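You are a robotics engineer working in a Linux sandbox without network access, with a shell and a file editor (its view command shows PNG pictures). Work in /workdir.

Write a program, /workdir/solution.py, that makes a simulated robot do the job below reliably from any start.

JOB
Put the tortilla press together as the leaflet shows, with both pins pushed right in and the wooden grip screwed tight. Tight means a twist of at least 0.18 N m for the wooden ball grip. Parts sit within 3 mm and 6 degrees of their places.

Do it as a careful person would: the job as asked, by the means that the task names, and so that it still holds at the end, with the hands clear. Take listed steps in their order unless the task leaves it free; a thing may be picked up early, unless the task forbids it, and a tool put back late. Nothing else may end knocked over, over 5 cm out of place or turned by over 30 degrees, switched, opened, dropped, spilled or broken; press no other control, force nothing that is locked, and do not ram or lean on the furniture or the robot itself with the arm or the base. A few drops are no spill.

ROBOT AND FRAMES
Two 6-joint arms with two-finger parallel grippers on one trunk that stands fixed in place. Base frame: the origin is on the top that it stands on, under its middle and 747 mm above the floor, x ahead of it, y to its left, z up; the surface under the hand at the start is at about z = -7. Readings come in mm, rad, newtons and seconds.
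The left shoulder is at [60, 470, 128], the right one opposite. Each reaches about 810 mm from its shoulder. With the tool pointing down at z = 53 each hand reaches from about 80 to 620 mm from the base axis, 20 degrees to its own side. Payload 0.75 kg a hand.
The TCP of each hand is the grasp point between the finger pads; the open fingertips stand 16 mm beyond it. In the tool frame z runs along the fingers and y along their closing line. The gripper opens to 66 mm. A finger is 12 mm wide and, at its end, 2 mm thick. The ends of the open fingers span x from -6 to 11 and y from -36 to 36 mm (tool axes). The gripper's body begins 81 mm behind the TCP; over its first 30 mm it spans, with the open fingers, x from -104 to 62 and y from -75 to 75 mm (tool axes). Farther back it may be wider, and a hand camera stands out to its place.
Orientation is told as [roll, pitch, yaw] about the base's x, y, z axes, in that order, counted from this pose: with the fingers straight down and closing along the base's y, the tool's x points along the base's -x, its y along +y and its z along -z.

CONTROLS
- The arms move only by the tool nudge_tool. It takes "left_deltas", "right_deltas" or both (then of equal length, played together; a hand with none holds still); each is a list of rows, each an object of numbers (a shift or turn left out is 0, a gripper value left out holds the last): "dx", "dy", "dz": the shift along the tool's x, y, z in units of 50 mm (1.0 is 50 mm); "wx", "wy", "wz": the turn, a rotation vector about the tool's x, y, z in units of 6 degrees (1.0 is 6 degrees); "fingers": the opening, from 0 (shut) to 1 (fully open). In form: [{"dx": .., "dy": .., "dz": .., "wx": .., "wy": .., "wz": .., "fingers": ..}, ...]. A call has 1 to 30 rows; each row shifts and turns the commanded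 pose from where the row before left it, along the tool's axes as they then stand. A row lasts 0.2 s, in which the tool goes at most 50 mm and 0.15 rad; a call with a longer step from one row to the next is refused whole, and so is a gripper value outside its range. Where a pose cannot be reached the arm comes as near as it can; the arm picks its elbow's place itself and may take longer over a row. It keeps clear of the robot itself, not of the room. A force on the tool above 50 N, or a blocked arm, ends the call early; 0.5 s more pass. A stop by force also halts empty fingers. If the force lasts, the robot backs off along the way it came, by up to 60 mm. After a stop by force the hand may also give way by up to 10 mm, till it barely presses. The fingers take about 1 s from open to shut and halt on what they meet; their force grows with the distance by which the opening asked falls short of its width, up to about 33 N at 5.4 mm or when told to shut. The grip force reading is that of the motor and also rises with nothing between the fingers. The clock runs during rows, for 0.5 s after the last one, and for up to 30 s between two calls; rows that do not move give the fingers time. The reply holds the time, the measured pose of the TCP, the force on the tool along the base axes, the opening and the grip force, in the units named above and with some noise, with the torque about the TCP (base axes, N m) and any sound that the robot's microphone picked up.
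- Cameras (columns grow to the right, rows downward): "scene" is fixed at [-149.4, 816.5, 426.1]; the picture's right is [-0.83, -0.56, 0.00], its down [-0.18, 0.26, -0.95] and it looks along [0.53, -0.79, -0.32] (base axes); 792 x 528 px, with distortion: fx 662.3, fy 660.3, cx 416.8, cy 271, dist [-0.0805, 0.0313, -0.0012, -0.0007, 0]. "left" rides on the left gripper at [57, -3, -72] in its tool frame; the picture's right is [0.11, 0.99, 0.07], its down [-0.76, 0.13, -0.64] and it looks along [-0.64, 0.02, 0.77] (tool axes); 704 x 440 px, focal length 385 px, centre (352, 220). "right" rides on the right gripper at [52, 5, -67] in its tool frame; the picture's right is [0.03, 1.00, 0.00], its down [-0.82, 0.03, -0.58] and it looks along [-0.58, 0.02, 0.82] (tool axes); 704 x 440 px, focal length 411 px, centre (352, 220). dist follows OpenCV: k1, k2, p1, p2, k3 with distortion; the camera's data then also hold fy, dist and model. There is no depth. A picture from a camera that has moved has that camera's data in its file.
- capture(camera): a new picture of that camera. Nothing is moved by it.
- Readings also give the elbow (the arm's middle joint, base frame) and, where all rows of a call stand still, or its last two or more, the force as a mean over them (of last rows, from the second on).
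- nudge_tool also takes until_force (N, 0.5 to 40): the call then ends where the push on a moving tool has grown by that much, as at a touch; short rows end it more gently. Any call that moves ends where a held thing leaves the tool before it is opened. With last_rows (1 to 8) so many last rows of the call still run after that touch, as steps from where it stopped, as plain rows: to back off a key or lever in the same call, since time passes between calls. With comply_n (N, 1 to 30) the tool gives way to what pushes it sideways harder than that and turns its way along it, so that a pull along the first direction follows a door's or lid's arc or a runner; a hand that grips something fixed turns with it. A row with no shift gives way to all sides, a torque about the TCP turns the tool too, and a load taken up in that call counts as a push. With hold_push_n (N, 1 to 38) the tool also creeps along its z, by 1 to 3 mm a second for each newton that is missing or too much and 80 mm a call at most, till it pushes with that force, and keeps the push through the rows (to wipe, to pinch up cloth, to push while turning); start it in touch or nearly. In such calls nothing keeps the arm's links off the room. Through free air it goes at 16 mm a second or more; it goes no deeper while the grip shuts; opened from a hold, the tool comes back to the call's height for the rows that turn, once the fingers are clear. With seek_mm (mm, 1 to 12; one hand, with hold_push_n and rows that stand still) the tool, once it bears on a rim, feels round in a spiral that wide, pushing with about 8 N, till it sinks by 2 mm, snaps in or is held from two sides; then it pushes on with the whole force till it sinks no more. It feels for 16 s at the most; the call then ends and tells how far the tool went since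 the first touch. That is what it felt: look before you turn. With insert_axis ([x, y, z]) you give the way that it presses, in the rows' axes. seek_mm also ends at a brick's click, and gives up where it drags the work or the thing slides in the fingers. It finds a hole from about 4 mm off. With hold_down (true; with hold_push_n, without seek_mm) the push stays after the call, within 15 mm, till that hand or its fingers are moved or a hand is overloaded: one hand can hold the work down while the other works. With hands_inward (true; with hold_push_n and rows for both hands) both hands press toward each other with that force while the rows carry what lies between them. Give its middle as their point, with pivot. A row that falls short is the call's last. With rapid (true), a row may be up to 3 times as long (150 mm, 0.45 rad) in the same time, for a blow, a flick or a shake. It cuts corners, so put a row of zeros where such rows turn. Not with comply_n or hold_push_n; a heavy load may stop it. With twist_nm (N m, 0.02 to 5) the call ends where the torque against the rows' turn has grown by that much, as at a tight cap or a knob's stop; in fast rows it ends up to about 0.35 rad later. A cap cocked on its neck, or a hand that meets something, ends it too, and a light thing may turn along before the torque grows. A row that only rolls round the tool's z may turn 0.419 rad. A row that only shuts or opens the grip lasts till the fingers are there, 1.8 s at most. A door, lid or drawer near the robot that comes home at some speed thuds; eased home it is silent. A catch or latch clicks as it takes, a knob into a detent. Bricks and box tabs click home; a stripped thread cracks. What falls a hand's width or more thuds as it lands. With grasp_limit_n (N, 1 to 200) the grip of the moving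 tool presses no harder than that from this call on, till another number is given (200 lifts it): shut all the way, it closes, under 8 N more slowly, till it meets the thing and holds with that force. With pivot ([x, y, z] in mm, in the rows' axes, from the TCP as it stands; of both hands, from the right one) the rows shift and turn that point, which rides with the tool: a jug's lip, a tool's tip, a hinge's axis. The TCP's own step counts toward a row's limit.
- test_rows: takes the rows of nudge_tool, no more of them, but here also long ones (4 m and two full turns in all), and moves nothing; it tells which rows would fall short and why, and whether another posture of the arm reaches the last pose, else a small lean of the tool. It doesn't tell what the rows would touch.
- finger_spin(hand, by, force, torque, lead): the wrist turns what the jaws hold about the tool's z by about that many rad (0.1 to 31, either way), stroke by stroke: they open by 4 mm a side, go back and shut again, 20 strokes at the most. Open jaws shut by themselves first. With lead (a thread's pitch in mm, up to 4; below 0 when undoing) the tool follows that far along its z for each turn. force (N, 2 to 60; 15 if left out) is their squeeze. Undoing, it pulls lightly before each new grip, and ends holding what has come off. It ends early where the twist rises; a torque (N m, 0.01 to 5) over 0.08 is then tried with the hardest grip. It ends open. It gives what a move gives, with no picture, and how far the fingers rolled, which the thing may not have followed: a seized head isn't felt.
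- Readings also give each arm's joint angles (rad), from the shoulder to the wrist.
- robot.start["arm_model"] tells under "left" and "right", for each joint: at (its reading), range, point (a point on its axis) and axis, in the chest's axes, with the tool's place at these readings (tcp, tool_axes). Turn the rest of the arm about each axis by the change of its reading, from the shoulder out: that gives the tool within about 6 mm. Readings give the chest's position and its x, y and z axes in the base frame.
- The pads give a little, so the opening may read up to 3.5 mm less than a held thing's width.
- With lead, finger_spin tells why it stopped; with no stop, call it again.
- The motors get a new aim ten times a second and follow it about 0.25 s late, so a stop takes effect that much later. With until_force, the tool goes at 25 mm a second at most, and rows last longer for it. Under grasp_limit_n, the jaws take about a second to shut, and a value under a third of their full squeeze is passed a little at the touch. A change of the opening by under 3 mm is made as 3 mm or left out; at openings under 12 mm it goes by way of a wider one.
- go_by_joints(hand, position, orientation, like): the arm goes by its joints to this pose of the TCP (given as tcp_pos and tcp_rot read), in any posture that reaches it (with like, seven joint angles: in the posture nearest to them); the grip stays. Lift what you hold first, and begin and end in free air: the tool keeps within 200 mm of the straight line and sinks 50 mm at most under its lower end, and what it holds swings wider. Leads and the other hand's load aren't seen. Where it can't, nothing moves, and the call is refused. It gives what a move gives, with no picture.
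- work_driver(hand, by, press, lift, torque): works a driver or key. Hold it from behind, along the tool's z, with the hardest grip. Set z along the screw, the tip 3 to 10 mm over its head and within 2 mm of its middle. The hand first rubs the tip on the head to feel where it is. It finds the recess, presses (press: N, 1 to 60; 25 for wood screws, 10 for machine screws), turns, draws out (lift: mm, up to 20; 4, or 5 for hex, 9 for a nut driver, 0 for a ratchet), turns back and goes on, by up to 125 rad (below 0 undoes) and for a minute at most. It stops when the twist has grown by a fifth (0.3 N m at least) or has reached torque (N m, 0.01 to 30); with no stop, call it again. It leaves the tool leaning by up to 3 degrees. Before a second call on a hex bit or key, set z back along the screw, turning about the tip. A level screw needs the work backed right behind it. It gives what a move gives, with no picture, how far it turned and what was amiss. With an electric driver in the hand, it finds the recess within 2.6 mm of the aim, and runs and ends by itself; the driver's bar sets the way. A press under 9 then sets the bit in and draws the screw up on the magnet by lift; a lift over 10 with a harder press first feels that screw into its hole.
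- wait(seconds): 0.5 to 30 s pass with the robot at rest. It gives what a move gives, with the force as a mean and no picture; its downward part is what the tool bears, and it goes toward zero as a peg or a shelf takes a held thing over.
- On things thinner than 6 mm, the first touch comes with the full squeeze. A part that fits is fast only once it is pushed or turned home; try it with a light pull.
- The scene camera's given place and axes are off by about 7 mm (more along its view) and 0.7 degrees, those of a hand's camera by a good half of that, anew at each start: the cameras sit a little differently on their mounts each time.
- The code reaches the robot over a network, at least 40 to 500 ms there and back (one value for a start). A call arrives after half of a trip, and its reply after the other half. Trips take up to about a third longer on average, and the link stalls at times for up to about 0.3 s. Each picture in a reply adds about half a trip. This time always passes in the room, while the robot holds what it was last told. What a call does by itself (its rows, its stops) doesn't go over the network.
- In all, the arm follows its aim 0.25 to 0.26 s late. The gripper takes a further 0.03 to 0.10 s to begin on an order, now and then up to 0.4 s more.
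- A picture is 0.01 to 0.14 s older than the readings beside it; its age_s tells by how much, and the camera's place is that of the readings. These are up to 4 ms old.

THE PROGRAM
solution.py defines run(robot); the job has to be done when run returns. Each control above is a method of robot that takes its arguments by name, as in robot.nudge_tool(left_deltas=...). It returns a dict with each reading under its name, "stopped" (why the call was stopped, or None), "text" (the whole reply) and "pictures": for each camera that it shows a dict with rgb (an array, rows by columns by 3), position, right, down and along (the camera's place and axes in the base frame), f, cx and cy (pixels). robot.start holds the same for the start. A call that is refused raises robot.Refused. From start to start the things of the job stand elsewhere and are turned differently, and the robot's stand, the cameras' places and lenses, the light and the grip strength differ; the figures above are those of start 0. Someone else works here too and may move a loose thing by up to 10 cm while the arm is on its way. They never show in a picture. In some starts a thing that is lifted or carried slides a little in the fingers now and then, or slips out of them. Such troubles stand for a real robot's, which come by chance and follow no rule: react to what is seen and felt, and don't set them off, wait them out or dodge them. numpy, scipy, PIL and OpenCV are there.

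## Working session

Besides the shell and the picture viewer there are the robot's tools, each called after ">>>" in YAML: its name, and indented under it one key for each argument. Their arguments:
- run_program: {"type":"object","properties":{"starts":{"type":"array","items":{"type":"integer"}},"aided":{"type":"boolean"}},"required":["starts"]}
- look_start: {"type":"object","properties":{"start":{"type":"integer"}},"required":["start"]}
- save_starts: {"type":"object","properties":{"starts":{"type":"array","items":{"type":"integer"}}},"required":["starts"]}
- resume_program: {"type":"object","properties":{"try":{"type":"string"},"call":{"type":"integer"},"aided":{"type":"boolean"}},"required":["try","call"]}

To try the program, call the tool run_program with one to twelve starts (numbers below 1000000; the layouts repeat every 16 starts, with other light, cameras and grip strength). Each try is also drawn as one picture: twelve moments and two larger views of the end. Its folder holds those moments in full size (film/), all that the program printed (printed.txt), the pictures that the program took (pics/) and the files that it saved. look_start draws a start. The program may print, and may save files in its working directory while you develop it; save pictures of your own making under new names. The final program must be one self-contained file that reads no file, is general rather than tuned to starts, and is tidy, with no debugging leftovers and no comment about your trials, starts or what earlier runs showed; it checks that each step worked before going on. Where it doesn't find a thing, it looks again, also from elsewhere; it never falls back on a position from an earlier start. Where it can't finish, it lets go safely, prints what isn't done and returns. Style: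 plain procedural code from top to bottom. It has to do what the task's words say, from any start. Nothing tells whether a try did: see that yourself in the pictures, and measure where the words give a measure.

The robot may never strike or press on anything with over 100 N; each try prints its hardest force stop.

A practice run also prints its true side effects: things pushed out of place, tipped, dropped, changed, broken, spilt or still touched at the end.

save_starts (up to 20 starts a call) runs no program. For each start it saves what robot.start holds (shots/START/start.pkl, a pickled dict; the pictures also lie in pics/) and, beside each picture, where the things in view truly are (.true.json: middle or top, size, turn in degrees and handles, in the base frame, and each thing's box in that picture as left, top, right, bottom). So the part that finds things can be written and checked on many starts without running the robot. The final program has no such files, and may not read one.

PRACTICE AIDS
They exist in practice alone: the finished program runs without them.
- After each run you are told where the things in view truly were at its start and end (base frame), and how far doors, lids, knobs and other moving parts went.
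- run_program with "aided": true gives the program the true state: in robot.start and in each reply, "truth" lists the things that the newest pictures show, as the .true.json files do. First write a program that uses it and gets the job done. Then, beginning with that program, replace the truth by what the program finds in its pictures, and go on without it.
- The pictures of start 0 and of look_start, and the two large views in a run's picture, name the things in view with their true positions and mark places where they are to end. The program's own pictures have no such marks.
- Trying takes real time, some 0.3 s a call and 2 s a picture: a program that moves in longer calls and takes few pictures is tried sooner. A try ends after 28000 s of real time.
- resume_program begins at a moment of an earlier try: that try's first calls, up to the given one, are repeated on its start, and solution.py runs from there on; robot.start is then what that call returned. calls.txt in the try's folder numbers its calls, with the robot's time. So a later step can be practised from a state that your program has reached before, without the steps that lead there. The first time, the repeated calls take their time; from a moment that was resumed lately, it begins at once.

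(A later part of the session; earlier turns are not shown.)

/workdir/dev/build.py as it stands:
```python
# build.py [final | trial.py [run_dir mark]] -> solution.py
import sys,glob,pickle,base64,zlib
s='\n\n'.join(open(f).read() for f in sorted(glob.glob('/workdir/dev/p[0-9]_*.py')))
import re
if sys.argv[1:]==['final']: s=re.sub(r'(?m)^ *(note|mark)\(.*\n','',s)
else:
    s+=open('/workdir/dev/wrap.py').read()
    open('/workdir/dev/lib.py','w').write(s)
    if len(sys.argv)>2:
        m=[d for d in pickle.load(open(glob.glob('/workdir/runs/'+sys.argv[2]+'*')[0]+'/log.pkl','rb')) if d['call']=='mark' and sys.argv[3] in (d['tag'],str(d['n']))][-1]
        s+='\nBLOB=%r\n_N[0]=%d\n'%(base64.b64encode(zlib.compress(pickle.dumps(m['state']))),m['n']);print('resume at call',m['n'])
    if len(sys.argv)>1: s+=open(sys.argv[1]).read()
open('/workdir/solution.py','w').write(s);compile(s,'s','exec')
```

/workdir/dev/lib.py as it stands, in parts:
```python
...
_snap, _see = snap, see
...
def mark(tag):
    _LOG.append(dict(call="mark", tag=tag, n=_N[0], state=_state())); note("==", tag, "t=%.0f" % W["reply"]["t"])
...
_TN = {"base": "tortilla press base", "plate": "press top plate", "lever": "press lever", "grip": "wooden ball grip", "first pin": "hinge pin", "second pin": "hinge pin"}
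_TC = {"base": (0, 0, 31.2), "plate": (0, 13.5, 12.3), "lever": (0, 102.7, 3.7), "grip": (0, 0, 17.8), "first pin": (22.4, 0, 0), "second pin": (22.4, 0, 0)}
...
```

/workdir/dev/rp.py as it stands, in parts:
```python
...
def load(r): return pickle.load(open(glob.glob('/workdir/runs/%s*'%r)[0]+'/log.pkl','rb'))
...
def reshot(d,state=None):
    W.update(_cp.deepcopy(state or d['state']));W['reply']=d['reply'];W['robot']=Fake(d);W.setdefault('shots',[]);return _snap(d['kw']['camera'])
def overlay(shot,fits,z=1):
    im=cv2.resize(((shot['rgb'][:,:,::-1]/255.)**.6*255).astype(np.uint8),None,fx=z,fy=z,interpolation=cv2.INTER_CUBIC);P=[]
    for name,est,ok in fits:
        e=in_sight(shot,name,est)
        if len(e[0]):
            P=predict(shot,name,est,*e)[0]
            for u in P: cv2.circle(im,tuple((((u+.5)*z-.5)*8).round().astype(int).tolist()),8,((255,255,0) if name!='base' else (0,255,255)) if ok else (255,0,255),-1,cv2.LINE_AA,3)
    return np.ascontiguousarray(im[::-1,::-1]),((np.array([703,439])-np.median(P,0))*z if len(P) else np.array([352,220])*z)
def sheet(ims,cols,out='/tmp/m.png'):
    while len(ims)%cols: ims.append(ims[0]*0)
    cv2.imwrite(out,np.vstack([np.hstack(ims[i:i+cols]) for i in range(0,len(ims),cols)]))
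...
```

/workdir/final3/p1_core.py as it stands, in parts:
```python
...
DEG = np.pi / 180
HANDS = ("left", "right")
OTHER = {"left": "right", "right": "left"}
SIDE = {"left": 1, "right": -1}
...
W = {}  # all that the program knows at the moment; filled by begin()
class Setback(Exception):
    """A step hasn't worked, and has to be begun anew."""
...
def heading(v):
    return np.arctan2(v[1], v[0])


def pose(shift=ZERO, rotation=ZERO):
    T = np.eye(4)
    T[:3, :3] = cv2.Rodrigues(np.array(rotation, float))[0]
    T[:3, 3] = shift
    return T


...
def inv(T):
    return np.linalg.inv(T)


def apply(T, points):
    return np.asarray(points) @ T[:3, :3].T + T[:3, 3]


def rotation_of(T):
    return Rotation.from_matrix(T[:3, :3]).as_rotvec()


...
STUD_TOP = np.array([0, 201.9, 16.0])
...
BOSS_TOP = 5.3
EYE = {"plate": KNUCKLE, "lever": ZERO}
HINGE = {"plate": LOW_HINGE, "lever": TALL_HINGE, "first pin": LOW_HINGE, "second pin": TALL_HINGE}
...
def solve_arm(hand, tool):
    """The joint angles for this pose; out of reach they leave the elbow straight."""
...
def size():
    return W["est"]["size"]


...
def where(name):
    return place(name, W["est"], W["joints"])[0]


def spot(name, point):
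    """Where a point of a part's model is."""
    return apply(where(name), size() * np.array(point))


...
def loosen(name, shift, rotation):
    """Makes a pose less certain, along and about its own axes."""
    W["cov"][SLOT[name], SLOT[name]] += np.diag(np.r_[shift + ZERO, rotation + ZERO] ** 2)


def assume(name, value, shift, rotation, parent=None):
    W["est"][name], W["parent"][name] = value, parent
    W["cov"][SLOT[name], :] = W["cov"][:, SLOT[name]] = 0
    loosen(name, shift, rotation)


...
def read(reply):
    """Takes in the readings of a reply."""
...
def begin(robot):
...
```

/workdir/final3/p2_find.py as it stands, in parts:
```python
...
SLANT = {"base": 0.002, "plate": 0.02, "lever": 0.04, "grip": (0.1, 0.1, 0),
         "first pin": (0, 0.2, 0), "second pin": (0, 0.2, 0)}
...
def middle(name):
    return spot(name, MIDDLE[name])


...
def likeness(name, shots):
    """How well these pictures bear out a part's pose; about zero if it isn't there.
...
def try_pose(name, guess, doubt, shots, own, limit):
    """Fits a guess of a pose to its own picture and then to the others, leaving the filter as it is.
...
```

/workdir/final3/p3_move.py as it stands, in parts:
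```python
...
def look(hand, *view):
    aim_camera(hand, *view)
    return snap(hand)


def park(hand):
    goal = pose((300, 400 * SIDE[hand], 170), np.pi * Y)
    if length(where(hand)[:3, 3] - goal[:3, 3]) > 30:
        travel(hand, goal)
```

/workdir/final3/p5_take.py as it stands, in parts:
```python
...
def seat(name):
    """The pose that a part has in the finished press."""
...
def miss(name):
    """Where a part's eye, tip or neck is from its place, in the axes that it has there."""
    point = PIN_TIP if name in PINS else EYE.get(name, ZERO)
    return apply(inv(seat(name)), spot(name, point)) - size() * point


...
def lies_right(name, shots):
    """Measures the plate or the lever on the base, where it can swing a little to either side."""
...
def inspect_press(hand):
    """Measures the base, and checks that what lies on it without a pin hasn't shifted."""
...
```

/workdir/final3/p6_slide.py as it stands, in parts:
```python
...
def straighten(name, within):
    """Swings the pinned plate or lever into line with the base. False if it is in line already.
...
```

```bash
cd /workdir/dev; cat > o_fin.py <<'EOF'
from rp import *
import json
def setup(run,start):
    st=pickle.load(open('/workdir/shots/%d/start.pkl'%start,'rb'))
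    class R:
        def capture(s,camera): return {'pictures':{camera:s.pic}}
    r=R(); r.start=st; W.clear(); begin(r); r.mount={h:W['est'][h+' camera'].copy() for h in HANDS}; r.dir=glob.glob('/workdir/runs/%s_start%d'%(run,start))[0]
def pic(n):
    r=W['robot']; p=glob.glob(r.dir+'/pics/%03d_*.png'%n)[0]; h='left' if 'left' in p else 'right'
    j=json.load(open(p[:-4]+'.json')); j['rgb']=cv2.imread(p)[:,:,::-1]; r.pic=j
    C=pose(j['position'],rotation_of(np.array([j['right'],j['down'],j['along']]).T))
    W['joints']={**W['joints'],h:solve_arm(h,C@inv(r.mount[h]))}
    return _snap(h)
def aside(name):
    point=np.array((0,-25,24) if name=='plate' else (0,155,1.5))
    return (apply(inv(seat(name)),spot(name,point))-size()*point)[0]
if __name__=='__main__':
  ims=[]
  for start,b,ns in ((379,(226,45,35,-111),(643,645,647,649)),(378,(309,-17,42,-122),(799,801,803,805))):
    setup('058',start); S=[pic(n) for n in ns]
    for s in S: _see(s,s['hand'])
    assume('base',pose((b[0],b[1],b[2]-33),b[3]*DEG*Z),1,(.002,.002,.01)); W['est']['size']=1.055
    print([_see(s,'base') for s in S+S],size())
    for n in ('plate','lever','first pin','second pin'): assume(n,inv(where('base'))@seat(n),1,.015,'base')
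    assume('grip',pose(size()*(STUD_TOP*Y+BOSS_TOP*Z)),1,.01,'lever')
    lib.see=_see
    for n in ('lever','plate'):
        guesses=[pose(size()*HINGE[n],swing*DEG*Z)@pose(-size()*EYE[n]) for swing in (-5,-2.5,0,2.5,5)]
        doubt=(1.5,1.5,0.5),(0.005,SLANT[n]/2,0.018),'base'
        for T,own in product(guesses,S[:2]):
            p,est,cov=try_pose(n,T,doubt,S[:2],own,25); keep=W['est']; W['est']=est
            print(n,'%.1f aside %.1f'%(p,aside(n)),miss(n),rotation_of(inv(seat(n))@where(n))/DEG); W['est']=keep
        print(lies_right(n,S[:2]))
    for s in S[:2]: ims.append(overlay(s,[(n,W['est'],1) for n in ('base','plate')])[0])
  sheet(ims,2)
EOF
python3 build.py; python3 build.py final; python3 o_fin.py
```

```text
[False, False, True, True, False, True, True, True] 1.0525164737996242
lever 0.0 aside -0.0 [0. 0. 0.] [-0.  0.  0.]
lever 17.1 aside -1.2 [-0.  -0.5  0.8] [ 0.7 -0.1  0.4]
lever 28.8 aside -2.5 [-0.6 -1.  -1.3] [ 0.3 -1.4  0.6]
lever 16.9 aside -1.5 [ 0.  -0.5  0.7] [ 0.5 -0.2  0.5]
lever 17.1 aside -1.6 [ 0.2 -0.7  0.7] [0.5 0.6 0.7]
lever 16.9 aside -1.7 [ 0.1 -0.4  0.8] [ 0.5 -0.3  0.6]
lever 29.0 aside -3.8 [-0.5 -1.1 -1.5] [-0.2 -1.2  1.1]
lever 16.8 aside -1.8 [ 0.1 -0.4  0.8] [ 0.4 -0.3  0.7]
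lever 16.8 aside -2.4 [ 0.4 -0.8  0.7] [0.2 0.7 1. ]
lever 16.8 aside -2.0 [ 0.2 -0.5  0.9] [ 0.4 -0.3  0.8]
True
plate 24.5 aside -6.2 [ 0.2 -0.1  0.9] [ 0.6 -1.6 -2.6]
plate 22.1 aside -7.3 [ 4.5 -0.   0.8] [ 0.4 -1.6 -5. ]
plate 24.7 aside -6.0 [-0.1 -0.1  0.8] [ 0.5 -1.5 -2.4]
plate 24.3 aside -5.9 [-0.   0.   0.8] [ 0.5 -1.5 -2.4]
plate 27.6 aside 0.0 [-1.9  1.2  0.9] [ 0.1 -0.1  0.9]
plate 26.9 aside -0.6 [-1.9 -0.2  1. ] [0.5 0.2 0.5]
plate 27.3 aside 0.2 [-1.9  1.2  1. ] [ 0.1 -0.1  0.9]
plate 26.8 aside -0.1 [-2.   0.6  0.9] [0.2 0.  0.8]
plate 26.8 aside 0.5 [-1.8  1.3  1.2] [ 0.1 -0.2  1. ]
plate 13.0 aside 3.9 [-7.4  0.5  1. ] [0.2 1.  4.9]
True
[True, False, True, False, True, False, True, False] 1.075925711548991
lever 26.3 aside -1.3 [ 0.2 -0.7 -2.1] [ 0.1 -1.3  0.5]
lever 24.6 aside 2.3 [ 2.6 -1.1  0.8] [ 0.2 -0.9  0.1]
lever 25.5 aside -1.7 [ 0.4 -0.6 -2. ] [-0.1 -1.2  0.7]
lever 24.2 aside 2.3 [ 2.8 -1.   0.9] [ 0.2 -0.7  0.2]
lever 25.7 aside -1.9 [ 0.6 -0.6 -1.9] [-0.2 -1.4  0.8]
lever 23.3 aside 0.2 [ 1.6 -0.8 -0.5] [ 0.  -1.4  0.4]
lever 25.6 aside -2.1 [ 0.8 -0.6 -1.8] [-0.3 -1.3  1. ]
lever 25.5 aside -2.0 [ 0.2 -0.4 -2.3] [-0.2 -1.8  0.7]
lever 24.8 aside -2.5 [ 1.  -0.4 -1.7] [-0.4 -1.5  1.2]
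lever 23.8 aside -0.9 [ 1.9 -0.5 -0.5] [-0.3 -1.5  1. ]
True
plate -0.5 aside -8.0 [1.7 0.8 0. ] [ 0.  -0.6 -4. ]
plate 0.0 aside -0.0 [-0.   0.  -0.5] [ 0. -0.  0.]
plate 8.1 aside -4.1 [-0.2 -0.1 -1.1] [ 0.4 -2.5 -1.3]
plate 0.0 aside -0.0 [-0.   0.  -0.5] [ 0. -0.  0.]
plate 16.5 aside 1.1 [0.9 1.2 0.8] [ 0.6 -1.6  0.3]
plate 15.7 aside 1.4 [1.1 2.  0.7] [ 0.5 -1.5  0.3]
plate 16.4 aside 1.3 [1.  1.2 0.9] [ 0.7 -1.6  0.3]
plate 15.9 aside 1.7 [0.9 2.3 0.6] [ 0.4 -1.6  0.5]
plate 2.9 aside 10.0 [-3.6  4.7  0.3] [-0.   0.3  5.8]
plate 0.0 aside -0.0 [-0.   0.  -0.5] [ 0. -0.  0.]
True
```

View /tmp/m.png

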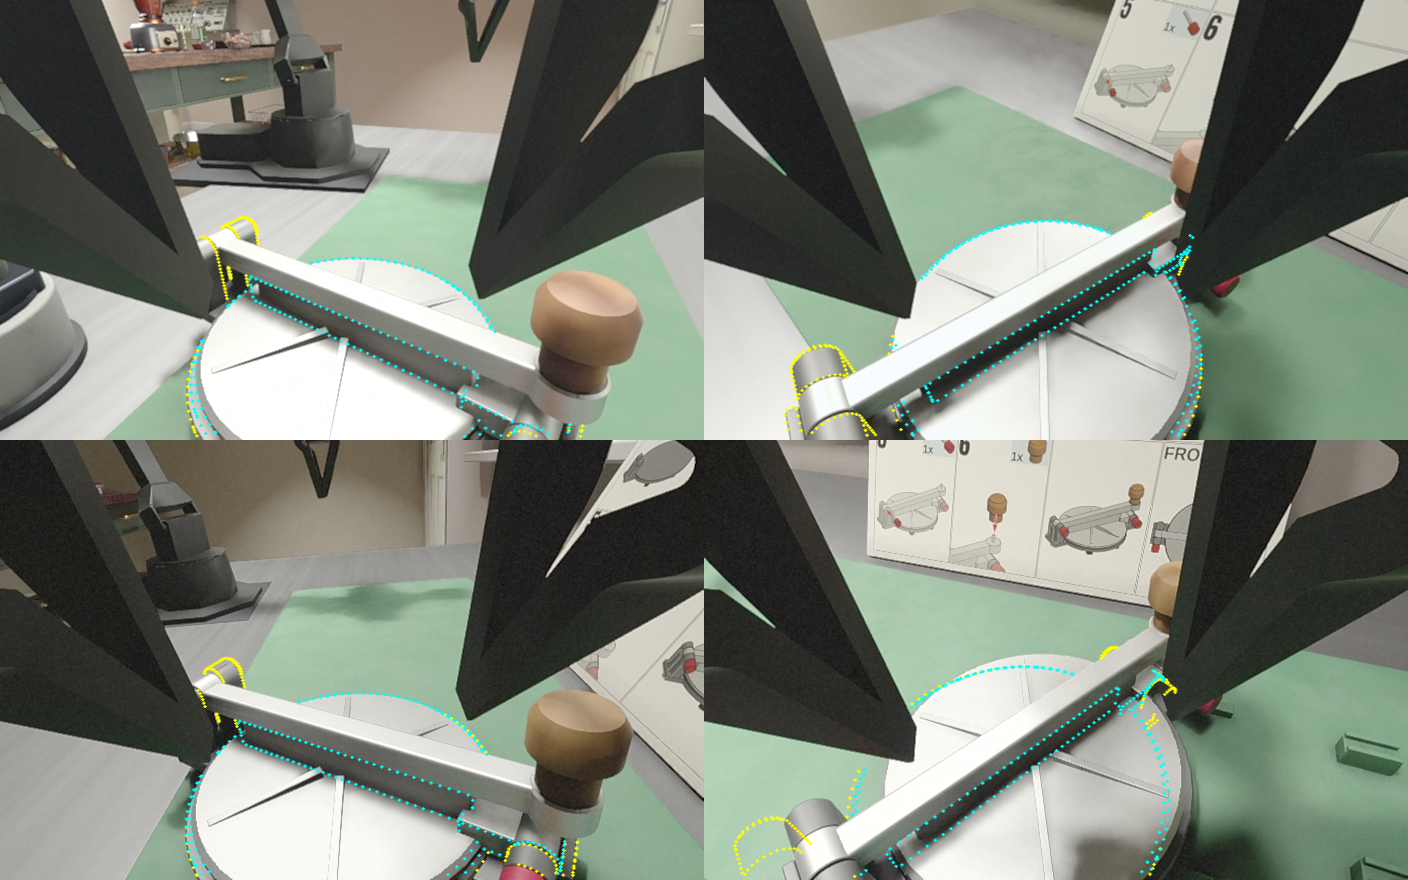

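```bash
cd /workdir/dev; grep -n -A14 "^def line_up" p6_slide.py; grep -n "note(" p6_slide.py | tail -4; cat > t_lu.py <<'EOF'

def line_up():
    for within in (1.7, 1.7, 1.9, 2.1, 2.3, 2.3):
        inspect_press("right")
        mark("views")
        for hand in HANDS[::-1]:
            park(OTHER[hand])
            for x, dip, distance in ((70, 62, 260), (60, 78, 280), (80, 67, 185)):
                target = spot("base", (-x * SIDE[hand], 0, 18))
                look(hand, target, heading(middle("base") - target), dip * DEG, distance)
        mark("viewed")
        if not (straighten("lever", 6) or straighten("plate", within) or straighten("lever", within)):
            return
    raise Setback("the plate and the lever don't stay in line")
EOF
python3 build.py t_lu.py
```

```text
198:def line_up():
199-    """Takes up the play of the hinges, so that plate and lever lie along the middle of the base."""
200-    for within in (1.7, 1.7, 1.9, 2.1, 2.3, 2.3):
201-        inspect_press("right")
202-        if not (straighten("lever", 6) or straighten("plate", within) or straighten("lever", within)):
203-            return
204-    raise Setback("the plate and the lever don't stay in line")
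121:    note('steady', hand, goal[:3, 3], max(plans, key=itemgetter(0))[0] - 395)
130:    note('slide', base_state() / [1, 1, DEG], (hand, round(hold[1, 3]), len(path), path[-1][:2, 3], round(heading(path[-1][:3, 0]) / DEG)))
151:    note('slid', base_state() / [1, 1, DEG])
179:    note('in line', name, aside, above)
```

>>> run_program:
  starts: [378,379,380,381,382,383,384,385,386,387,388,389]
  aided: true

```text
start 378: the program ran to its end; ended at 1074 s after 630 calls; force stops 0; side effects: none; picture: runs/060_start378/film.png
truly, at the start (base frame, mm): tortilla press base middle [338.0, 78.0, 42.0], turned -89.0 degrees; press top plate middle [343.0, 280.0, 23.0], turned -152.0 degrees; hinge pin middle [339.0, -266.0, 19.0], turned 94.0 degrees; press lever middle [358.0, -130.0, 27.0], turned -99.0 degrees; hinge pin middle [403.0, -254.0, 19.0], turned 84.0 degrees; wooden ball grip middle [443.0, 403.0, 28.0], turned -9.0 degrees; green drying board middle [345.0, 62.0, 12.0], turned -93.0 degrees; tortilla press leaflet middle [612.0, 60.0, 132.0], turned -92.0 degrees
truly, at the end (base frame, mm): tortilla press base middle [335.0, 99.0, 42.0], turned -99.0 degrees; press top plate middle [349.0, 98.0, 43.0], turned -99.0 degrees; hinge pin middle [433.0, 73.0, 40.0], turned -99.0 degrees; press lever middle [341.0, 99.0, 69.0], turned -98.0 degrees; hinge pin middle [233.0, 103.0, 66.0], turned -99.0 degrees; wooden ball grip middle [443.0, 84.0, 90.0], turned 11.0 degrees; green drying board middle [346.0, 63.0, 12.0], turned -93.0 degrees
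Setback: the lever is no longer where it was.
The tortilla press is put together.

start 379: the program ran to its end; ended at 1062 s after 576 calls; force stops 0; side effects: none; picture: runs/060_start379/film.png
truly, at the start (base frame, mm): tortilla press base middle [288.0, -23.0, 35.0], turned 66.0 degrees; press top plate middle [302.0, 226.0, 15.0], turned 69.0 degrees; hinge pin middle [224.0, -220.0, 11.0], turned -110.0 degrees; press lever middle [244.0, -141.0, 22.0], turned -106.0 degrees; hinge pin middle [299.0, -316.0, 11.0], turned 117.0 degrees; wooden ball grip middle [443.0, 427.0, 12.0], turned 9.0 degrees
truly, at the end (base frame, mm): tortilla press base middle [247.0, 64.0, 35.0], turned -111.0 degrees; press top plate middle [261.0, 59.0, 36.0], turned -112.0 degrees; hinge pin middle [147.0, 91.0, 59.0], turned -111.0 degrees; press lever middle [252.0, 61.0, 63.0], turned -112.0 degrees; hinge pin middle [339.0, 15.0, 32.0], turned -111.0 degrees; wooden ball grip middle [349.0, 22.0, 84.0], turned 30.0 degrees; green drying board middle [271.0, 6.0, 5.0], turned -100.0 degrees; tortilla press leaflet middle [546.0, -30.0, 125.0], turned -102.0 degrees
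The tortilla press is put together.

start 380: the program ran to its end; ended at 1190 s after 642 calls; force stops 0; side effects: none; picture: runs/060_start380/film.png
truly, at the start (base frame, mm): tortilla press base middle [275.0, -2.0, 39.0], turned 5.0 degrees; press top plate middle [355.0, 244.0, 19.0], turned -6.0 degrees; hinge pin middle [288.0, -335.0, 16.0], turned -176.0 degrees; press lever middle [412.0, -130.0, 19.0], turned -8.0 degrees; hinge pin middle [342.0, -271.0, 15.0], turned 23.0 degrees; wooden ball grip middle [293.0, 379.0, 25.0], turned -1.0 degrees
truly, at the end (base frame, mm): tortilla press base middle [283.0, 115.0, 39.0], turned -110.0 degrees; press top plate middle [296.0, 111.0, 40.0], turned -110.0 degrees; hinge pin middle [185.0, 140.0, 62.0], turned -110.0 degrees; press lever middle [289.0, 113.0, 65.0], turned -110.0 degrees; hinge pin middle [374.0, 71.0, 36.0], turned -111.0 degrees; wooden ball grip middle [385.0, 79.0, 86.0], turned 123.0 degrees; green drying board middle [283.0, 35.0, 9.0], turned -97.0 degrees
The tortilla press is put together.

start 381: the program ran to its end; ended at 1230 s after 643 calls; force stops 0; side effects: none; picture: runs/060_start381/film.png
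truly, at the start (base frame, mm): tortilla press base middle [325.0, 74.0, 34.0], turned -82.0 degrees; press top plate middle [335.0, 297.0, 15.0], turned -128.0 degrees; hinge pin middle [322.0, -252.0, 12.0], turned 20.0 degrees; press lever middle [344.0, -106.0, 22.0], turned 85.0 degrees; hinge pin middle [412.0, -283.0, 12.0], turned 66.0 degrees; wooden ball grip middle [393.0, 427.0, 21.0], turned 179.0 degrees; green drying board middle [338.0, 58.0, 6.0], turned -91.0 degrees; tortilla press leaflet middle [609.0, 56.0, 126.0], turned -90.0 degrees
truly, at the end (base frame, mm): tortilla press base middle [294.0, 50.0, 34.0], turned -94.0 degrees; press top plate middle [307.0, 48.0, 35.0], turned -94.0 degrees; hinge pin middle [197.0, 46.0, 56.0], turned -94.0 degrees; press lever middle [299.0, 49.0, 60.0], turned -94.0 degrees; hinge pin middle [389.0, 32.0, 32.0], turned -95.0 degrees; wooden ball grip middle [397.0, 42.0, 79.0], turned 166.0 degrees; green drying board middle [339.0, 59.0, 6.0], turned -91.0 degrees
The tortilla press is put together.

start 382: the program ran to its end; ended at 1074 s after 637 calls; force stops 0; side effects: none; picture: runs/060_start382/film.png
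truly, at the start (base frame, mm): tortilla press base middle [316.0, -7.0, 34.0], turned -104.0 degrees; press top plate middle [406.0, 203.0, 14.0], turned 43.0 degrees; hinge pin middle [298.0, -248.0, 10.0], turned 18.0 degrees; press lever middle [348.0, -127.0, 21.0], turned -97.0 degrees; hinge pin middle [372.0, -312.0, 10.0], turned 133.0 degrees; wooden ball grip middle [463.0, 496.0, 10.0], turned -114.0 degrees
truly, at the end (base frame, mm): tortilla press base middle [295.0, -6.0, 34.0], turned -111.0 degrees; press top plate middle [308.0, -11.0, 35.0], turned -111.0 degrees; hinge pin middle [386.0, -53.0, 31.0], turned -111.0 degrees; press lever middle [301.0, -8.0, 61.0], turned -111.0 degrees; hinge pin middle [196.0, 20.0, 57.0], turned -111.0 degrees; wooden ball grip middle [398.0, -45.0, 82.0], turned -150.0 degrees; green drying board middle [336.0, 39.0, 4.0], turned -95.0 degrees
The tortilla press is put together.

start 383: the program ran to its end; ended at 1132 s after 724 calls; force stops 0; side effects: none; picture: runs/060_start383/film.png
truly, at the start (base frame, mm): tortilla press base middle [248.0, -79.0, 34.0], turned -61.0 degrees; press top plate middle [242.0, 160.0, 15.0], turned 116.0 degrees; hinge pin middle [335.0, -366.0, 12.0], turned -136.0 degrees; press lever middle [289.0, -224.0, 20.0], turned -90.0 degrees; hinge pin middle [420.0, -307.0, 12.0], turned -25.0 degrees; wooden ball grip middle [281.0, 283.0, 21.0], turned -65.0 degrees; window sash middle [653.0, 548.0, 569.0], turned to 0.0 degrees (shut 0.0, open 80.0); window handle middle [537.0, 753.0, 527.0], turned to 0.0 degrees (shut 0.0, open 90.0); green drying board middle [272.0, -77.0, 6.0], turned -80.0 degrees; tortilla press leaflet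 middle [539.0, -40.0, 127.0], turned -79.0 degrees
truly, at the end (base frame, mm): tortilla press base middle [225.0, -2.0, 34.0], turned -103.0 degrees; press top plate middle [238.0, -6.0, 34.0], turned -103.0 degrees; hinge pin middle [131.0, 8.0, 55.0], turned -103.0 degrees; press lever middle [230.0, -4.0, 58.0], turned -103.0 degrees; hinge pin middle [314.0, -33.0, 31.0], turned -103.0 degrees; wooden ball grip middle [322.0, -26.0, 77.0], turned -156.0 degrees; green drying board middle [272.0, -77.0, 6.0], turned -80.0 degrees; grey serving board middle [117.0, 202.0, -144.0], turned -92.0 degrees; tortilla press leaflet middle [539.0, -40.0, 127.0], turned -79.0 degrees
truly, parts that move: window sash turns from 0 (shut) to 80 (open) degrees: 0 at the start, 0 to 0 on the way, 0 at the end; window handle turns from 0 (shut) to 90 (open) degrees: 0 at the start, 0 to 0 on the way, 0 at the end; brown carton back bottom flap turns from 90 (shut) to 0 (open) degrees: 0 at the start, 0 to 0 on the way, 0 at the end; brown carton right bottom flap turns from 90 (shut) to 0 (open) degrees: -0 at the start, -0 to -0 on the way, -0 at the end; brown carton front bottom flap turns from 90 (shut) to 0 (open) degrees: 0 at the start, 0 to 0 on the way, 0 at the end; brown carton left bottom flap turns from 90 (shut) to 0 (open) degrees: 0 at the start, 0 to 0 on the way, 0 at the end
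Setback: the grip doesn't screw tight.
The tortilla press is put together.

start 384: the program ran to its end; ended at 1116 s after 619 calls; force stops 0; side effects: none; picture: runs/060_start384/film.png
truly, at the start (base frame, mm): tortilla press base middle [298.0, -46.0, 34.0], turned -80.0 degrees; press top plate middle [251.0, 152.0, 15.0], turned 121.0 degrees; hinge pin middle [330.0, -316.0, 17.0], turned -80.0 degrees; press lever middle [335.0, -199.0, 22.0], turned 102.0 degrees; hinge pin middle [422.0, -388.0, 11.0], turned -157.0 degrees; wooden ball grip middle [351.0, 332.0, 20.0], turned -158.0 degrees
truly, at the end (base frame, mm): tortilla press base middle [260.0, 23.0, 34.0], turned -109.0 degrees; press top plate middle [272.0, 18.0, 34.0], turned -108.0 degrees; hinge pin middle [165.0, 44.0, 56.0], turned -108.0 degrees; press lever middle [265.0, 21.0, 59.0], turned -109.0 degrees; hinge pin middle [348.0, -18.0, 31.0], turned -109.0 degrees; wooden ball grip middle [358.0, -10.0, 79.0], turned -54.0 degrees; green drying board middle [314.0, -44.0, 5.0], turned -80.0 degrees; tortilla press leaflet middle [567.0, 38.0, 125.0], turned -80.0 degrees
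The tortilla press is put together.

start 385: the program ran to its end; ended at 1229 s after 633 calls; force stops 0; side effects: none; picture: runs/060_start385/film.png
truly, at the start (base frame, mm): tortilla press base middle [342.0, 61.0, 35.0], turned -89.0 degrees; press top plate middle [329.0, 295.0, 16.0], turned -134.0 degrees; hinge pin middle [370.0, -180.0, 12.0], turned -102.0 degrees; press lever middle [360.0, -86.0, 22.0], turned -88.0 degrees; hinge pin middle [476.0, -208.0, 12.0], turned -14.0 degrees; wooden ball grip middle [470.0, 315.0, 21.0], turned 127.0 degrees; green drying board middle [352.0, 77.0, 6.0], turned -88.0 degrees; tortilla press leaflet middle [622.0, 91.0, 126.0], turned -88.0 degrees
truly, at the end (base frame, mm): tortilla press base middle [341.0, 96.0, 35.0], turned -98.0 degrees; press top plate middle [354.0, 94.0, 35.0], turned -98.0 degrees; hinge pin middle [436.0, 71.0, 32.0], turned -99.0 degrees; press lever middle [346.0, 96.0, 60.0], turned -99.0 degrees; hinge pin middle [243.0, 100.0, 57.0], turned -99.0 degrees; wooden ball grip middle [444.0, 80.0, 80.0], turned -45.0 degrees; green drying board middle [377.0, 95.0, 6.0], turned -90.0 degrees; tortilla press leaflet middle [622.0, 91.0, 126.0], turned -88.0 degrees
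Setback: the first pin is no longer where it was.
The tortilla press is put together.

start 386: the program ran to its end; ended at 943 s after 490 calls; force stops 0; side effects: none; picture: runs/060_start386/film.png
truly, at the start (base frame, mm): tortilla press base middle [255.0, 41.0, 40.0], turned -100.0 degrees; press top plate middle [318.0, 270.0, 21.0], turned 157.0 degrees; hinge pin middle [173.0, -305.0, 17.0], turned 46.0 degrees; press lever middle [256.0, -132.0, 26.0], turned -62.0 degrees; hinge pin middle [313.0, -302.0, 17.0], turned -2.0 degrees; wooden ball grip middle [414.0, 377.0, 26.0], turned -169.0 degrees; tortilla press leaflet middle [525.0, -15.0, 131.0], turned -102.0 degrees
truly, at the end (base frame, mm): tortilla press base middle [211.0, 64.0, 40.0], turned -107.0 degrees; press top plate middle [224.0, 59.0, 41.0], turned -107.0 degrees; hinge pin middle [114.0, 82.0, 63.0], turned -107.0 degrees; press lever middle [217.0, 62.0, 66.0], turned -107.0 degrees; hinge pin middle [303.0, 24.0, 37.0], turned -107.0 degrees; wooden ball grip middle [313.0, 33.0, 86.0], turned 128.0 degrees; green drying board middle [262.0, 47.0, 11.0], turned -101.0 degrees
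The tortilla press is put together.

start 387: the program ran to its end; ended at 1222 s after 659 calls; force stops 0; side effects: none; picture: runs/060_start387/film.png
truly, at the start (base frame, mm): tortilla press base middle [298.0, 19.0, 40.0], turned -122.0 degrees; press top plate middle [347.0, 230.0, 20.0], turned -166.0 degrees; hinge pin middle [232.0, -181.0, 16.0], turned 134.0 degrees; press lever middle [280.0, -108.0, 25.0], turned -123.0 degrees; hinge pin middle [338.0, -256.0, 17.0], turned -48.0 degrees; wooden ball grip middle [472.0, 235.0, 26.0], turned 23.0 degrees; green drying board middle [305.0, 46.0, 10.0], turned -103.0 degrees; tortilla press leaflet middle [579.0, -2.0, 130.0], turned -106.0 degrees
truly, at the end (base frame, mm): tortilla press base middle [289.0, 46.0, 40.0], turned -96.0 degrees; press top plate middle [304.0, 45.0, 41.0], turned -96.0 degrees; hinge pin middle [391.0, 24.0, 37.0], turned -96.0 degrees; press lever middle [295.0, 46.0, 68.0], turned -96.0 degrees; hinge pin middle [186.0, 46.0, 64.0], turned -95.0 degrees; wooden ball grip middle [400.0, 35.0, 89.0], turned -27.0 degrees; green drying board middle [321.0, 56.0, 10.0], turned -103.0 degrees
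Setback: the first pin isn't right in.
Setback: the second pin isn't right in.
The tortilla press is put together.

start 388: the program ran to its end; ended at 879 s after 506 calls; force stops 0; side effects: none; picture: runs/060_start388/film.png
truly, at the start (base frame, mm): tortilla press base middle [314.0, 49.0, 42.0], turned -98.0 degrees; press top plate middle [385.0, 271.0, 22.0], turned -33.0 degrees; hinge pin middle [310.0, -325.0, 18.0], turned 162.0 degrees; press lever middle [328.0, -120.0, 28.0], turned 93.0 degrees; hinge pin middle [344.0, -271.0, 18.0], turned -155.0 degrees; wooden ball grip middle [425.0, 436.0, 27.0], turned -163.0 degrees; green drying board middle [320.0, 64.0, 11.0], turned -90.0 degrees; tortilla press leaflet middle [593.0, 85.0, 131.0], turned -89.0 degrees
truly, at the end (base frame, mm): tortilla press base middle [282.0, 41.0, 42.0], turned -91.0 degrees; press top plate middle [296.0, 42.0, 43.0], turned -91.0 degrees; hinge pin middle [386.0, 28.0, 39.0], turned -92.0 degrees; press lever middle [288.0, 42.0, 70.0], turned -91.0 degrees; hinge pin middle [177.0, 33.0, 66.0], turned -92.0 degrees; wooden ball grip middle [394.0, 40.0, 91.0], turned -133.0 degrees; green drying board middle [320.0, 65.0, 11.0], turned -90.0 degrees; tortilla press leaflet middle [593.0, 85.0, 131.0], turned -89.0 degrees
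The tortilla press is put together.

start 389: the program ran to its end; ended at 1180 s after 704 calls; force stops 0; side effects: none; picture: runs/060_start389/film.png
truly, at the start (base frame, mm): tortilla press base middle [249.0, -53.0, 37.0], turned -72.0 degrees; press top plate middle [214.0, 124.0, 19.0], turned -81.0 degrees; hinge pin middle [280.0, -337.0, 15.0], turned 1.0 degrees; press lever middle [308.0, -218.0, 25.0], turned 109.0 degrees; hinge pin middle [414.0, -384.0, 15.0], turned 49.0 degrees; wooden ball grip middle [205.0, 316.0, 24.0], turned 22.0 degrees; window sash middle [610.0, 599.0, 572.0], turned to 0.0 degrees (shut 0.0, open 80.0); green drying board middle [255.0, -48.0, 9.0], turned -76.0 degrees
truly, at the end (base frame, mm): tortilla press base middle [211.0, 9.0, 37.0], turned -110.0 degrees; press top plate middle [224.0, 3.0, 38.0], turned -110.0 degrees; hinge pin middle [297.0, -34.0, 35.0], turned -110.0 degrees; press lever middle [216.0, 8.0, 63.0], turned -110.0 degrees; hinge pin middle [118.0, 32.0, 59.0], turned -110.0 degrees; wooden ball grip middle [307.0, -26.0, 82.0], turned -158.0 degrees; green drying board middle [256.0, -47.0, 9.0], turned -76.0 degrees
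truly, parts that move: window sash turns from 0 (shut) to 80 (open) degrees: 0 at the start, 0 to 0 on the way, 0 at the end
Setback: the plate has slipped from the fingers.
Setback: the grip is no longer where it was.
Setback: the second pin isn't right in.
The tortilla press is put together.
```

```bash
cd /workdir/dev; python3 build.py final; grep -c "== views" ../runs/059*/notes.txt | sed 's/.*start//' | tr '\n' ' '
```

```text
grep: ../runs/059*/notes.txt: No such file or directory
```

```bash
cd /workdir/dev; grep -c "== views" ../runs/060*/notes.txt | sed 's/.*start//;s/.notes.txt//' | tr '\n' ' '; cat > o_lu0.py <<'EOF'
from rp import *
sets=[]
for run in sorted(glob.glob('/workdir/runs/060*')):
    L=pickle.load(open(run+'/log.pkl','rb'))
    for i,d in enumerate(L):
        if d.get('tag')=='views':
            C=[c for c in L[i:i+60] if c['call']=='capture'][:6]
            tr={}
            for c in C:
                for t in c['truth']: tr[t['name']+(str(int(t['centre'][2]>50)) if 'pin' in t['name'] else '')]=t
            sets.append(dict(run=run[-3:],n=d['n'],state=d['state'],C=C,truth=tr))
pickle.dump(sets,open('/tmp/lu.pkl','wb')); print(len(sets))
ims=[]
for s in (sets[2],sets[-1]):
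    for c in s['C']: ims.append(cv2.resize(overlay(reshot(c),[])[0],None,fx=.66,fy=.66,interpolation=cv2.INTER_AREA))
sheet(ims,3)
EOF
python3 o_lu0.py
```

```text
378:3 379:2 380:4 381:3 382:2 383:3 384:3 385:1 386:3 387:5 388:2 389:4 35
```

View /tmp/m.png

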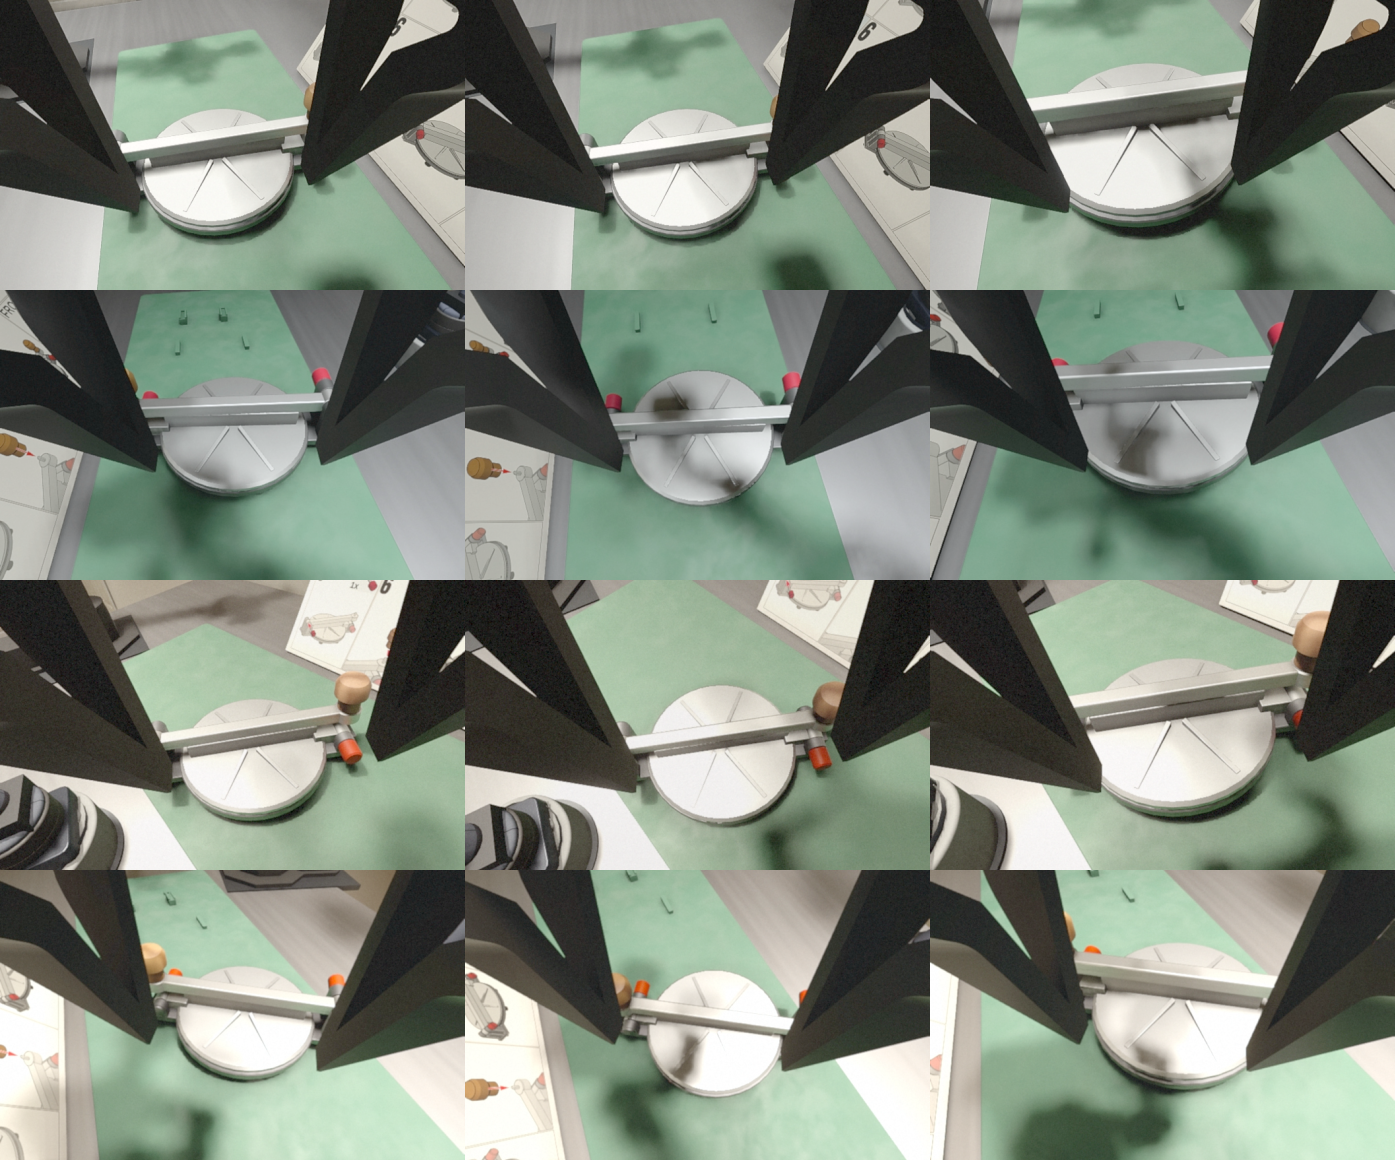

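```bash
cd /workdir/dev; nproc; cat > o_lu1.py <<'EOF'
from rp import *
from multiprocessing import Pool
cv2.setNumThreads(1); lib.see=_see
sets=pickle.load(open('/tmp/lu.pkl','rb'))
def true(s):
    t=s['truth']; b=t[_TN['base']]; B=inv(pose(b['centre'],b['yaw']*DEG*Z))
    return np.array([apply(B,t[_TN[n]]['centre'])[0] for n in ('plate','lever','grip')])
def now():
    B=inv(where('base')); return np.array([apply(B,spot('plate',_TC['plate']))[0],apply(B,spot('lever',_TC['lever']))[0],apply(B,spot('lever',STUD_TOP))[0]])
def swung(n,a): return pose(size()*HINGE[n],a*DEG*Z)@pose(-size()*EYE[n])
def joint(S):
    loosen('base',(1,1,0),.01*Z); start=W['est'],W['cov']; tried=[]
    for a in (-4.5,-3,-1.5,0,1.5,3,4.5):
        W['est'],W['cov']=dict(start[0]),start[1].copy()
        assume('plate',swung('plate',a),(.5,.5,.3),(.003,.003,.006),'base')
        for s in S:
            for n in ('plate','base'): _see(s,n)
        tried.append((likeness('base',S)+likeness('plate',S),W['est'],W['cov'],now()[0]))
    p,W['est'],W['cov'],x=max(tried,key=itemgetter(0))
    return p-max([t[0] for t in tried if abs(t[3]-x)>1.5],default=0)
def one(s):
    S=[reshot(c) for c in s['C']]; st=s['C'][-1]['state']; out=[true(s),now()]; m=[]
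    for pick in ((0,3),(2,5),(1,4)):
        W.update(_cp.deepcopy(st)); m.append(joint([S[i] for i in pick])); out.append(now())
    return np.array(out),m
if __name__=='__main__':
    R=Pool(4).map(one,sets)
    for s,(o,m) in zip(sets,R): print(s['run'],s['n'],'plate',o[:,0],'margin',np.array(m),'grip',o[:2,2])
    E=np.array([o[1:]-o[0] for o,_ in R]); np.set_printoptions(precision=2); print(E.mean(0).T,E.std(0).T)
EOF
time python3 o_lu1.py | sed 's/  */ /g'
```

```text
2
378 539 plate [-2.2 -1.2 -1.6 -1.4 -1.8] margin [ 8.1 5.6 23.8] grip [-15.1 -12.4]
378 573 plate [-2.2 -1.3 -1.5 -1.5 -1.8] margin [12. 7. 26.8] grip [-1.1 -0. ]
378 610 plate [-1.2 -0.8 -1. -0.9 -1.4] margin [11.2 6.6 19.1] grip [-2.1 -1.4]
379 519 plate [-5.7 -5.4 -5.6 -5.7 -5.2] margin [20.4 8.3 8.3] grip [2.3 2.6]
379 555 plate [-0.3 -0.1 -0.5 -0.5 -0.7] margin [15.8 8.9 9.1] grip [2.7 0.7]
380 515 plate [2.5 2.7 2.6 2.7 2.8] margin [17.8 12.7 27. ] grip [-12.4 -11. ]
380 549 plate [2.5 2.8 2.6 2.6 2.7] margin [19.7 9.1 25. ] grip [-1.7 -1.1]
380 587 plate [-0.7 0.1 -0.2 -0.2 -0.3] margin [18. 12. 15.5] grip [-3.9 -3. ]
380 622 plate [-0.7 0.2 -0.2 -0.2 -0.3] margin [19. 13.1 15.6] grip [-1.1 0.1]
381 552 plate [2. 2.1 2.1 2.1 1.9] margin [ 7. 5.9 12.5] grip [-15.2 -14.9]
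381 589 plate [2. 2.2 2.2 2.1 1.8] margin [ 7.8 4.4 15.5] grip [-1.3 -1.1]
381 623 plate [1.1 1.1 0.6 0.8 1.4] margin [8. 2.8 4.1] grip [ 0.8 -0.2]
382 579 plate [ 0. -0.6 -0.7 -0.6 -0.6] margin [13.1 6.4 6.5] grip [19.5 20.3]
382 618 plate [ 0. -0.3 -0.6 -0.8 -1.1] margin [11.1 6.3 6.8] grip [-0.5 0.8]
383 634 plate [1. 1.6 1.6 1.5 1.7] margin [ 7. 5. 25.7] grip [18.1 18.8]
383 669 plate [1.9 1.7 1.7 1.5 1.5] margin [10.4 6.6 18.9] grip [1.6 2. ]
383 704 plate [1. 1.1 0.5 0.6 1.5] margin [ 8.8 5.6 10.7] grip [1.6 1.8]
384 520 plate [2.7 2.5 2.2 2.3 2.2] margin [12.1 5. 19.6] grip [-15.2 -13.3]
384 560 plate [2.7 2.3 2.4 2.4 2.1] margin [16.2 5.1 22. ] grip [-2. -1.8]
384 599 plate [0.8 1. 0.6 0.8 1.3] margin [10.2 6.2 11.8] grip [-0.7 0. ]
385 613 plate [ 0.2 0.6 -0.1 0.4 0.1] margin [ 6. 3.8 10.3] grip [1.5 0.5]
386 395 plate [ 0. 0.3 0. -0.1 1. ] margin [9.7 5.2 1.2] grip [-19.5 -18.2]
386 434 plate [1. 0.4 0.1 0.2 1. ] margin [ 9.6 6.4 13.6] grip [3. 2.9]
386 469 plate [1. 0.4 0.1 0.2 0.3] margin [8.2 7.1 5.9] grip [-0.2 -0.9]
387 449 plate [0.5 0.7 0.4 0.6 1.7] margin [15.7 8.3 3.1] grip [-19.6 -19.2]
387 484 plate [0.5 1.1 0.6 0.7 1.6] margin [15.7 6.3 3.2] grip [-2.7 -2.3]
387 542 plate [-0.5 0.3 0. 0.1 -0.3] margin [9.2 7.9 6.2] grip [-3.6 -3.6]
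387 580 plate [-0.5 0.3 0.1 0.1 -0.3] margin [9.1 8.4 6.5] grip [-1.7 -0.8]
387 640 plate [-0.6 0.4 -0. 0.1 -0.4] margin [10.4 8.7 7. ] grip [-0.7 -1.4]
388 447 plate [-1.2 -0.3 -0.6 -0.8 -1. ] margin [ 8.2 11.2 14.3] grip [5. 5.]
388 486 plate [-1.2 -0.4 -0.7 -0.8 -0.8] margin [ 8.8 10.9 8.4] grip [-1. -0.5]
389 551 plate [1.2 1.8 1.6 1.6 1.7] margin [10.4 5.4 14.1] grip [-13.9 -12.4]
389 592 plate [1.2 1.9 1.8 1.8 1.7] margin [17.5 3.4 17.6] grip [-1.2 -0.5]
389 628 plate [0.3 1. 0.3 0.6 1.1] margin [9.1 3.1 7.2] grip [-0.9 0.1]
389 685 plate [1.2 1.2 0.6 0.6 1.1] margin [11. 6.6 8.7] grip [0.1 0.1]
[[0.31 0.04 0.07 0.18]
 [0.06 0.06 0.07 0.05]
 [0.47 0.46 0.48 0.44]] [[0.47 0.46 0.46 0.51]
 [0.4 0.4 0.4 0.4 ]
 [0.87 0.86 0.86 0.86]]
real	1m8.005s
user	2m9.815s
sys	0m4.493s
```

```bash
cd /workdir/dev; python3 - <<'EOF'
import re
s=open('o_lu0.py').read().replace("C=C,","C=C,B=[c for c in L[:i] if c['call']=='capture'][-2:],")
exec(s)
EOF
cat > o_lu2.py <<'EOF'
from o_lu1 import *
def joint(S,own):
    loosen('base',(2,2,0),.02*Z); start=W['est'],W['cov']; tried=[]
    for a in (-4.5,-3,-1.5,0,1.5,3,4.5):
        W['est'],W['cov']=dict(start[0]),start[1].copy()
        assume('plate',swung('plate',a),(.7,.5,.3),(.003,.003,.008),'base')
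        for s in S:
            for n in ('plate','base'): _see(s,n)
        tried.append((likeness('base',S)+likeness('plate',S),W['est'],W['cov'],now()[0]))
    p,W['est'],W['cov'],x=max(tried,key=itemgetter(0))
    lies_right('lever',own)
    return p-max([t[0] for t in tried if abs(t[3]-x)>1.5],default=0)
def one(k):
    s=sets[k]; rnd=np.random.default_rng(k)
    S=[reshot(c) for c in s['C']+s['B']]; st=s['C'][-1]['state']; W.update(_cp.deepcopy(st)); out=[true(s),now()]; m=[]
    D=pose((rnd.choice([-3,3]),0,0),rnd.choice([-2,2])*DEG*Z)
    for pick in ((0,3),(0,3,6,7)):
        W.update(_cp.deepcopy(st)); W['est']['base']=W['est']['base']@D; W['est']['lever']=inv(D)@W['est']['lever']
        m.append(joint([S[i] for i in pick],[S[0],S[3]])); out.append(now())
    return np.array(out),m
R=Pool(2).map(one,range(len(sets)))
for s,(o,m) in zip(sets,R): print(s['run'],'plate',o[:,0],np.array(m),'grip',o[:,2])
E=np.array([o[1:]-o[0] for o,_ in R]); np.set_printoptions(precision=2); print(E.mean(0).T,E.std(0).T)
EOF
time python3 o_lu2.py | sed 's/  */ /g'
```

```text
35multiprocessing.pool.RemoteTraceback: 
"""
Traceback (most recent call last):
  File "/workdir/dev/o_lu2.py", line 15, in one
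    S=[reshot(c) for c in s['C']+s['B']]; st=s['C'][-1]['state']; W.update(_cp.deepcopy(st)); out=[true(s),now()]; m=[]
                                                                           ^^^
NameError: name '_cp' is not defined
"""

The above exception was the direct cause of the following exception:

Traceback (most recent call last):
  File "/workdir/dev/o_lu2.py", line 21, in <module>
    R=Pool(2).map(one,range(len(sets)))
NameError: name '_cp' is not defined

real	0m1.179s
user	0m1.474s
sys	0m0.241s
```

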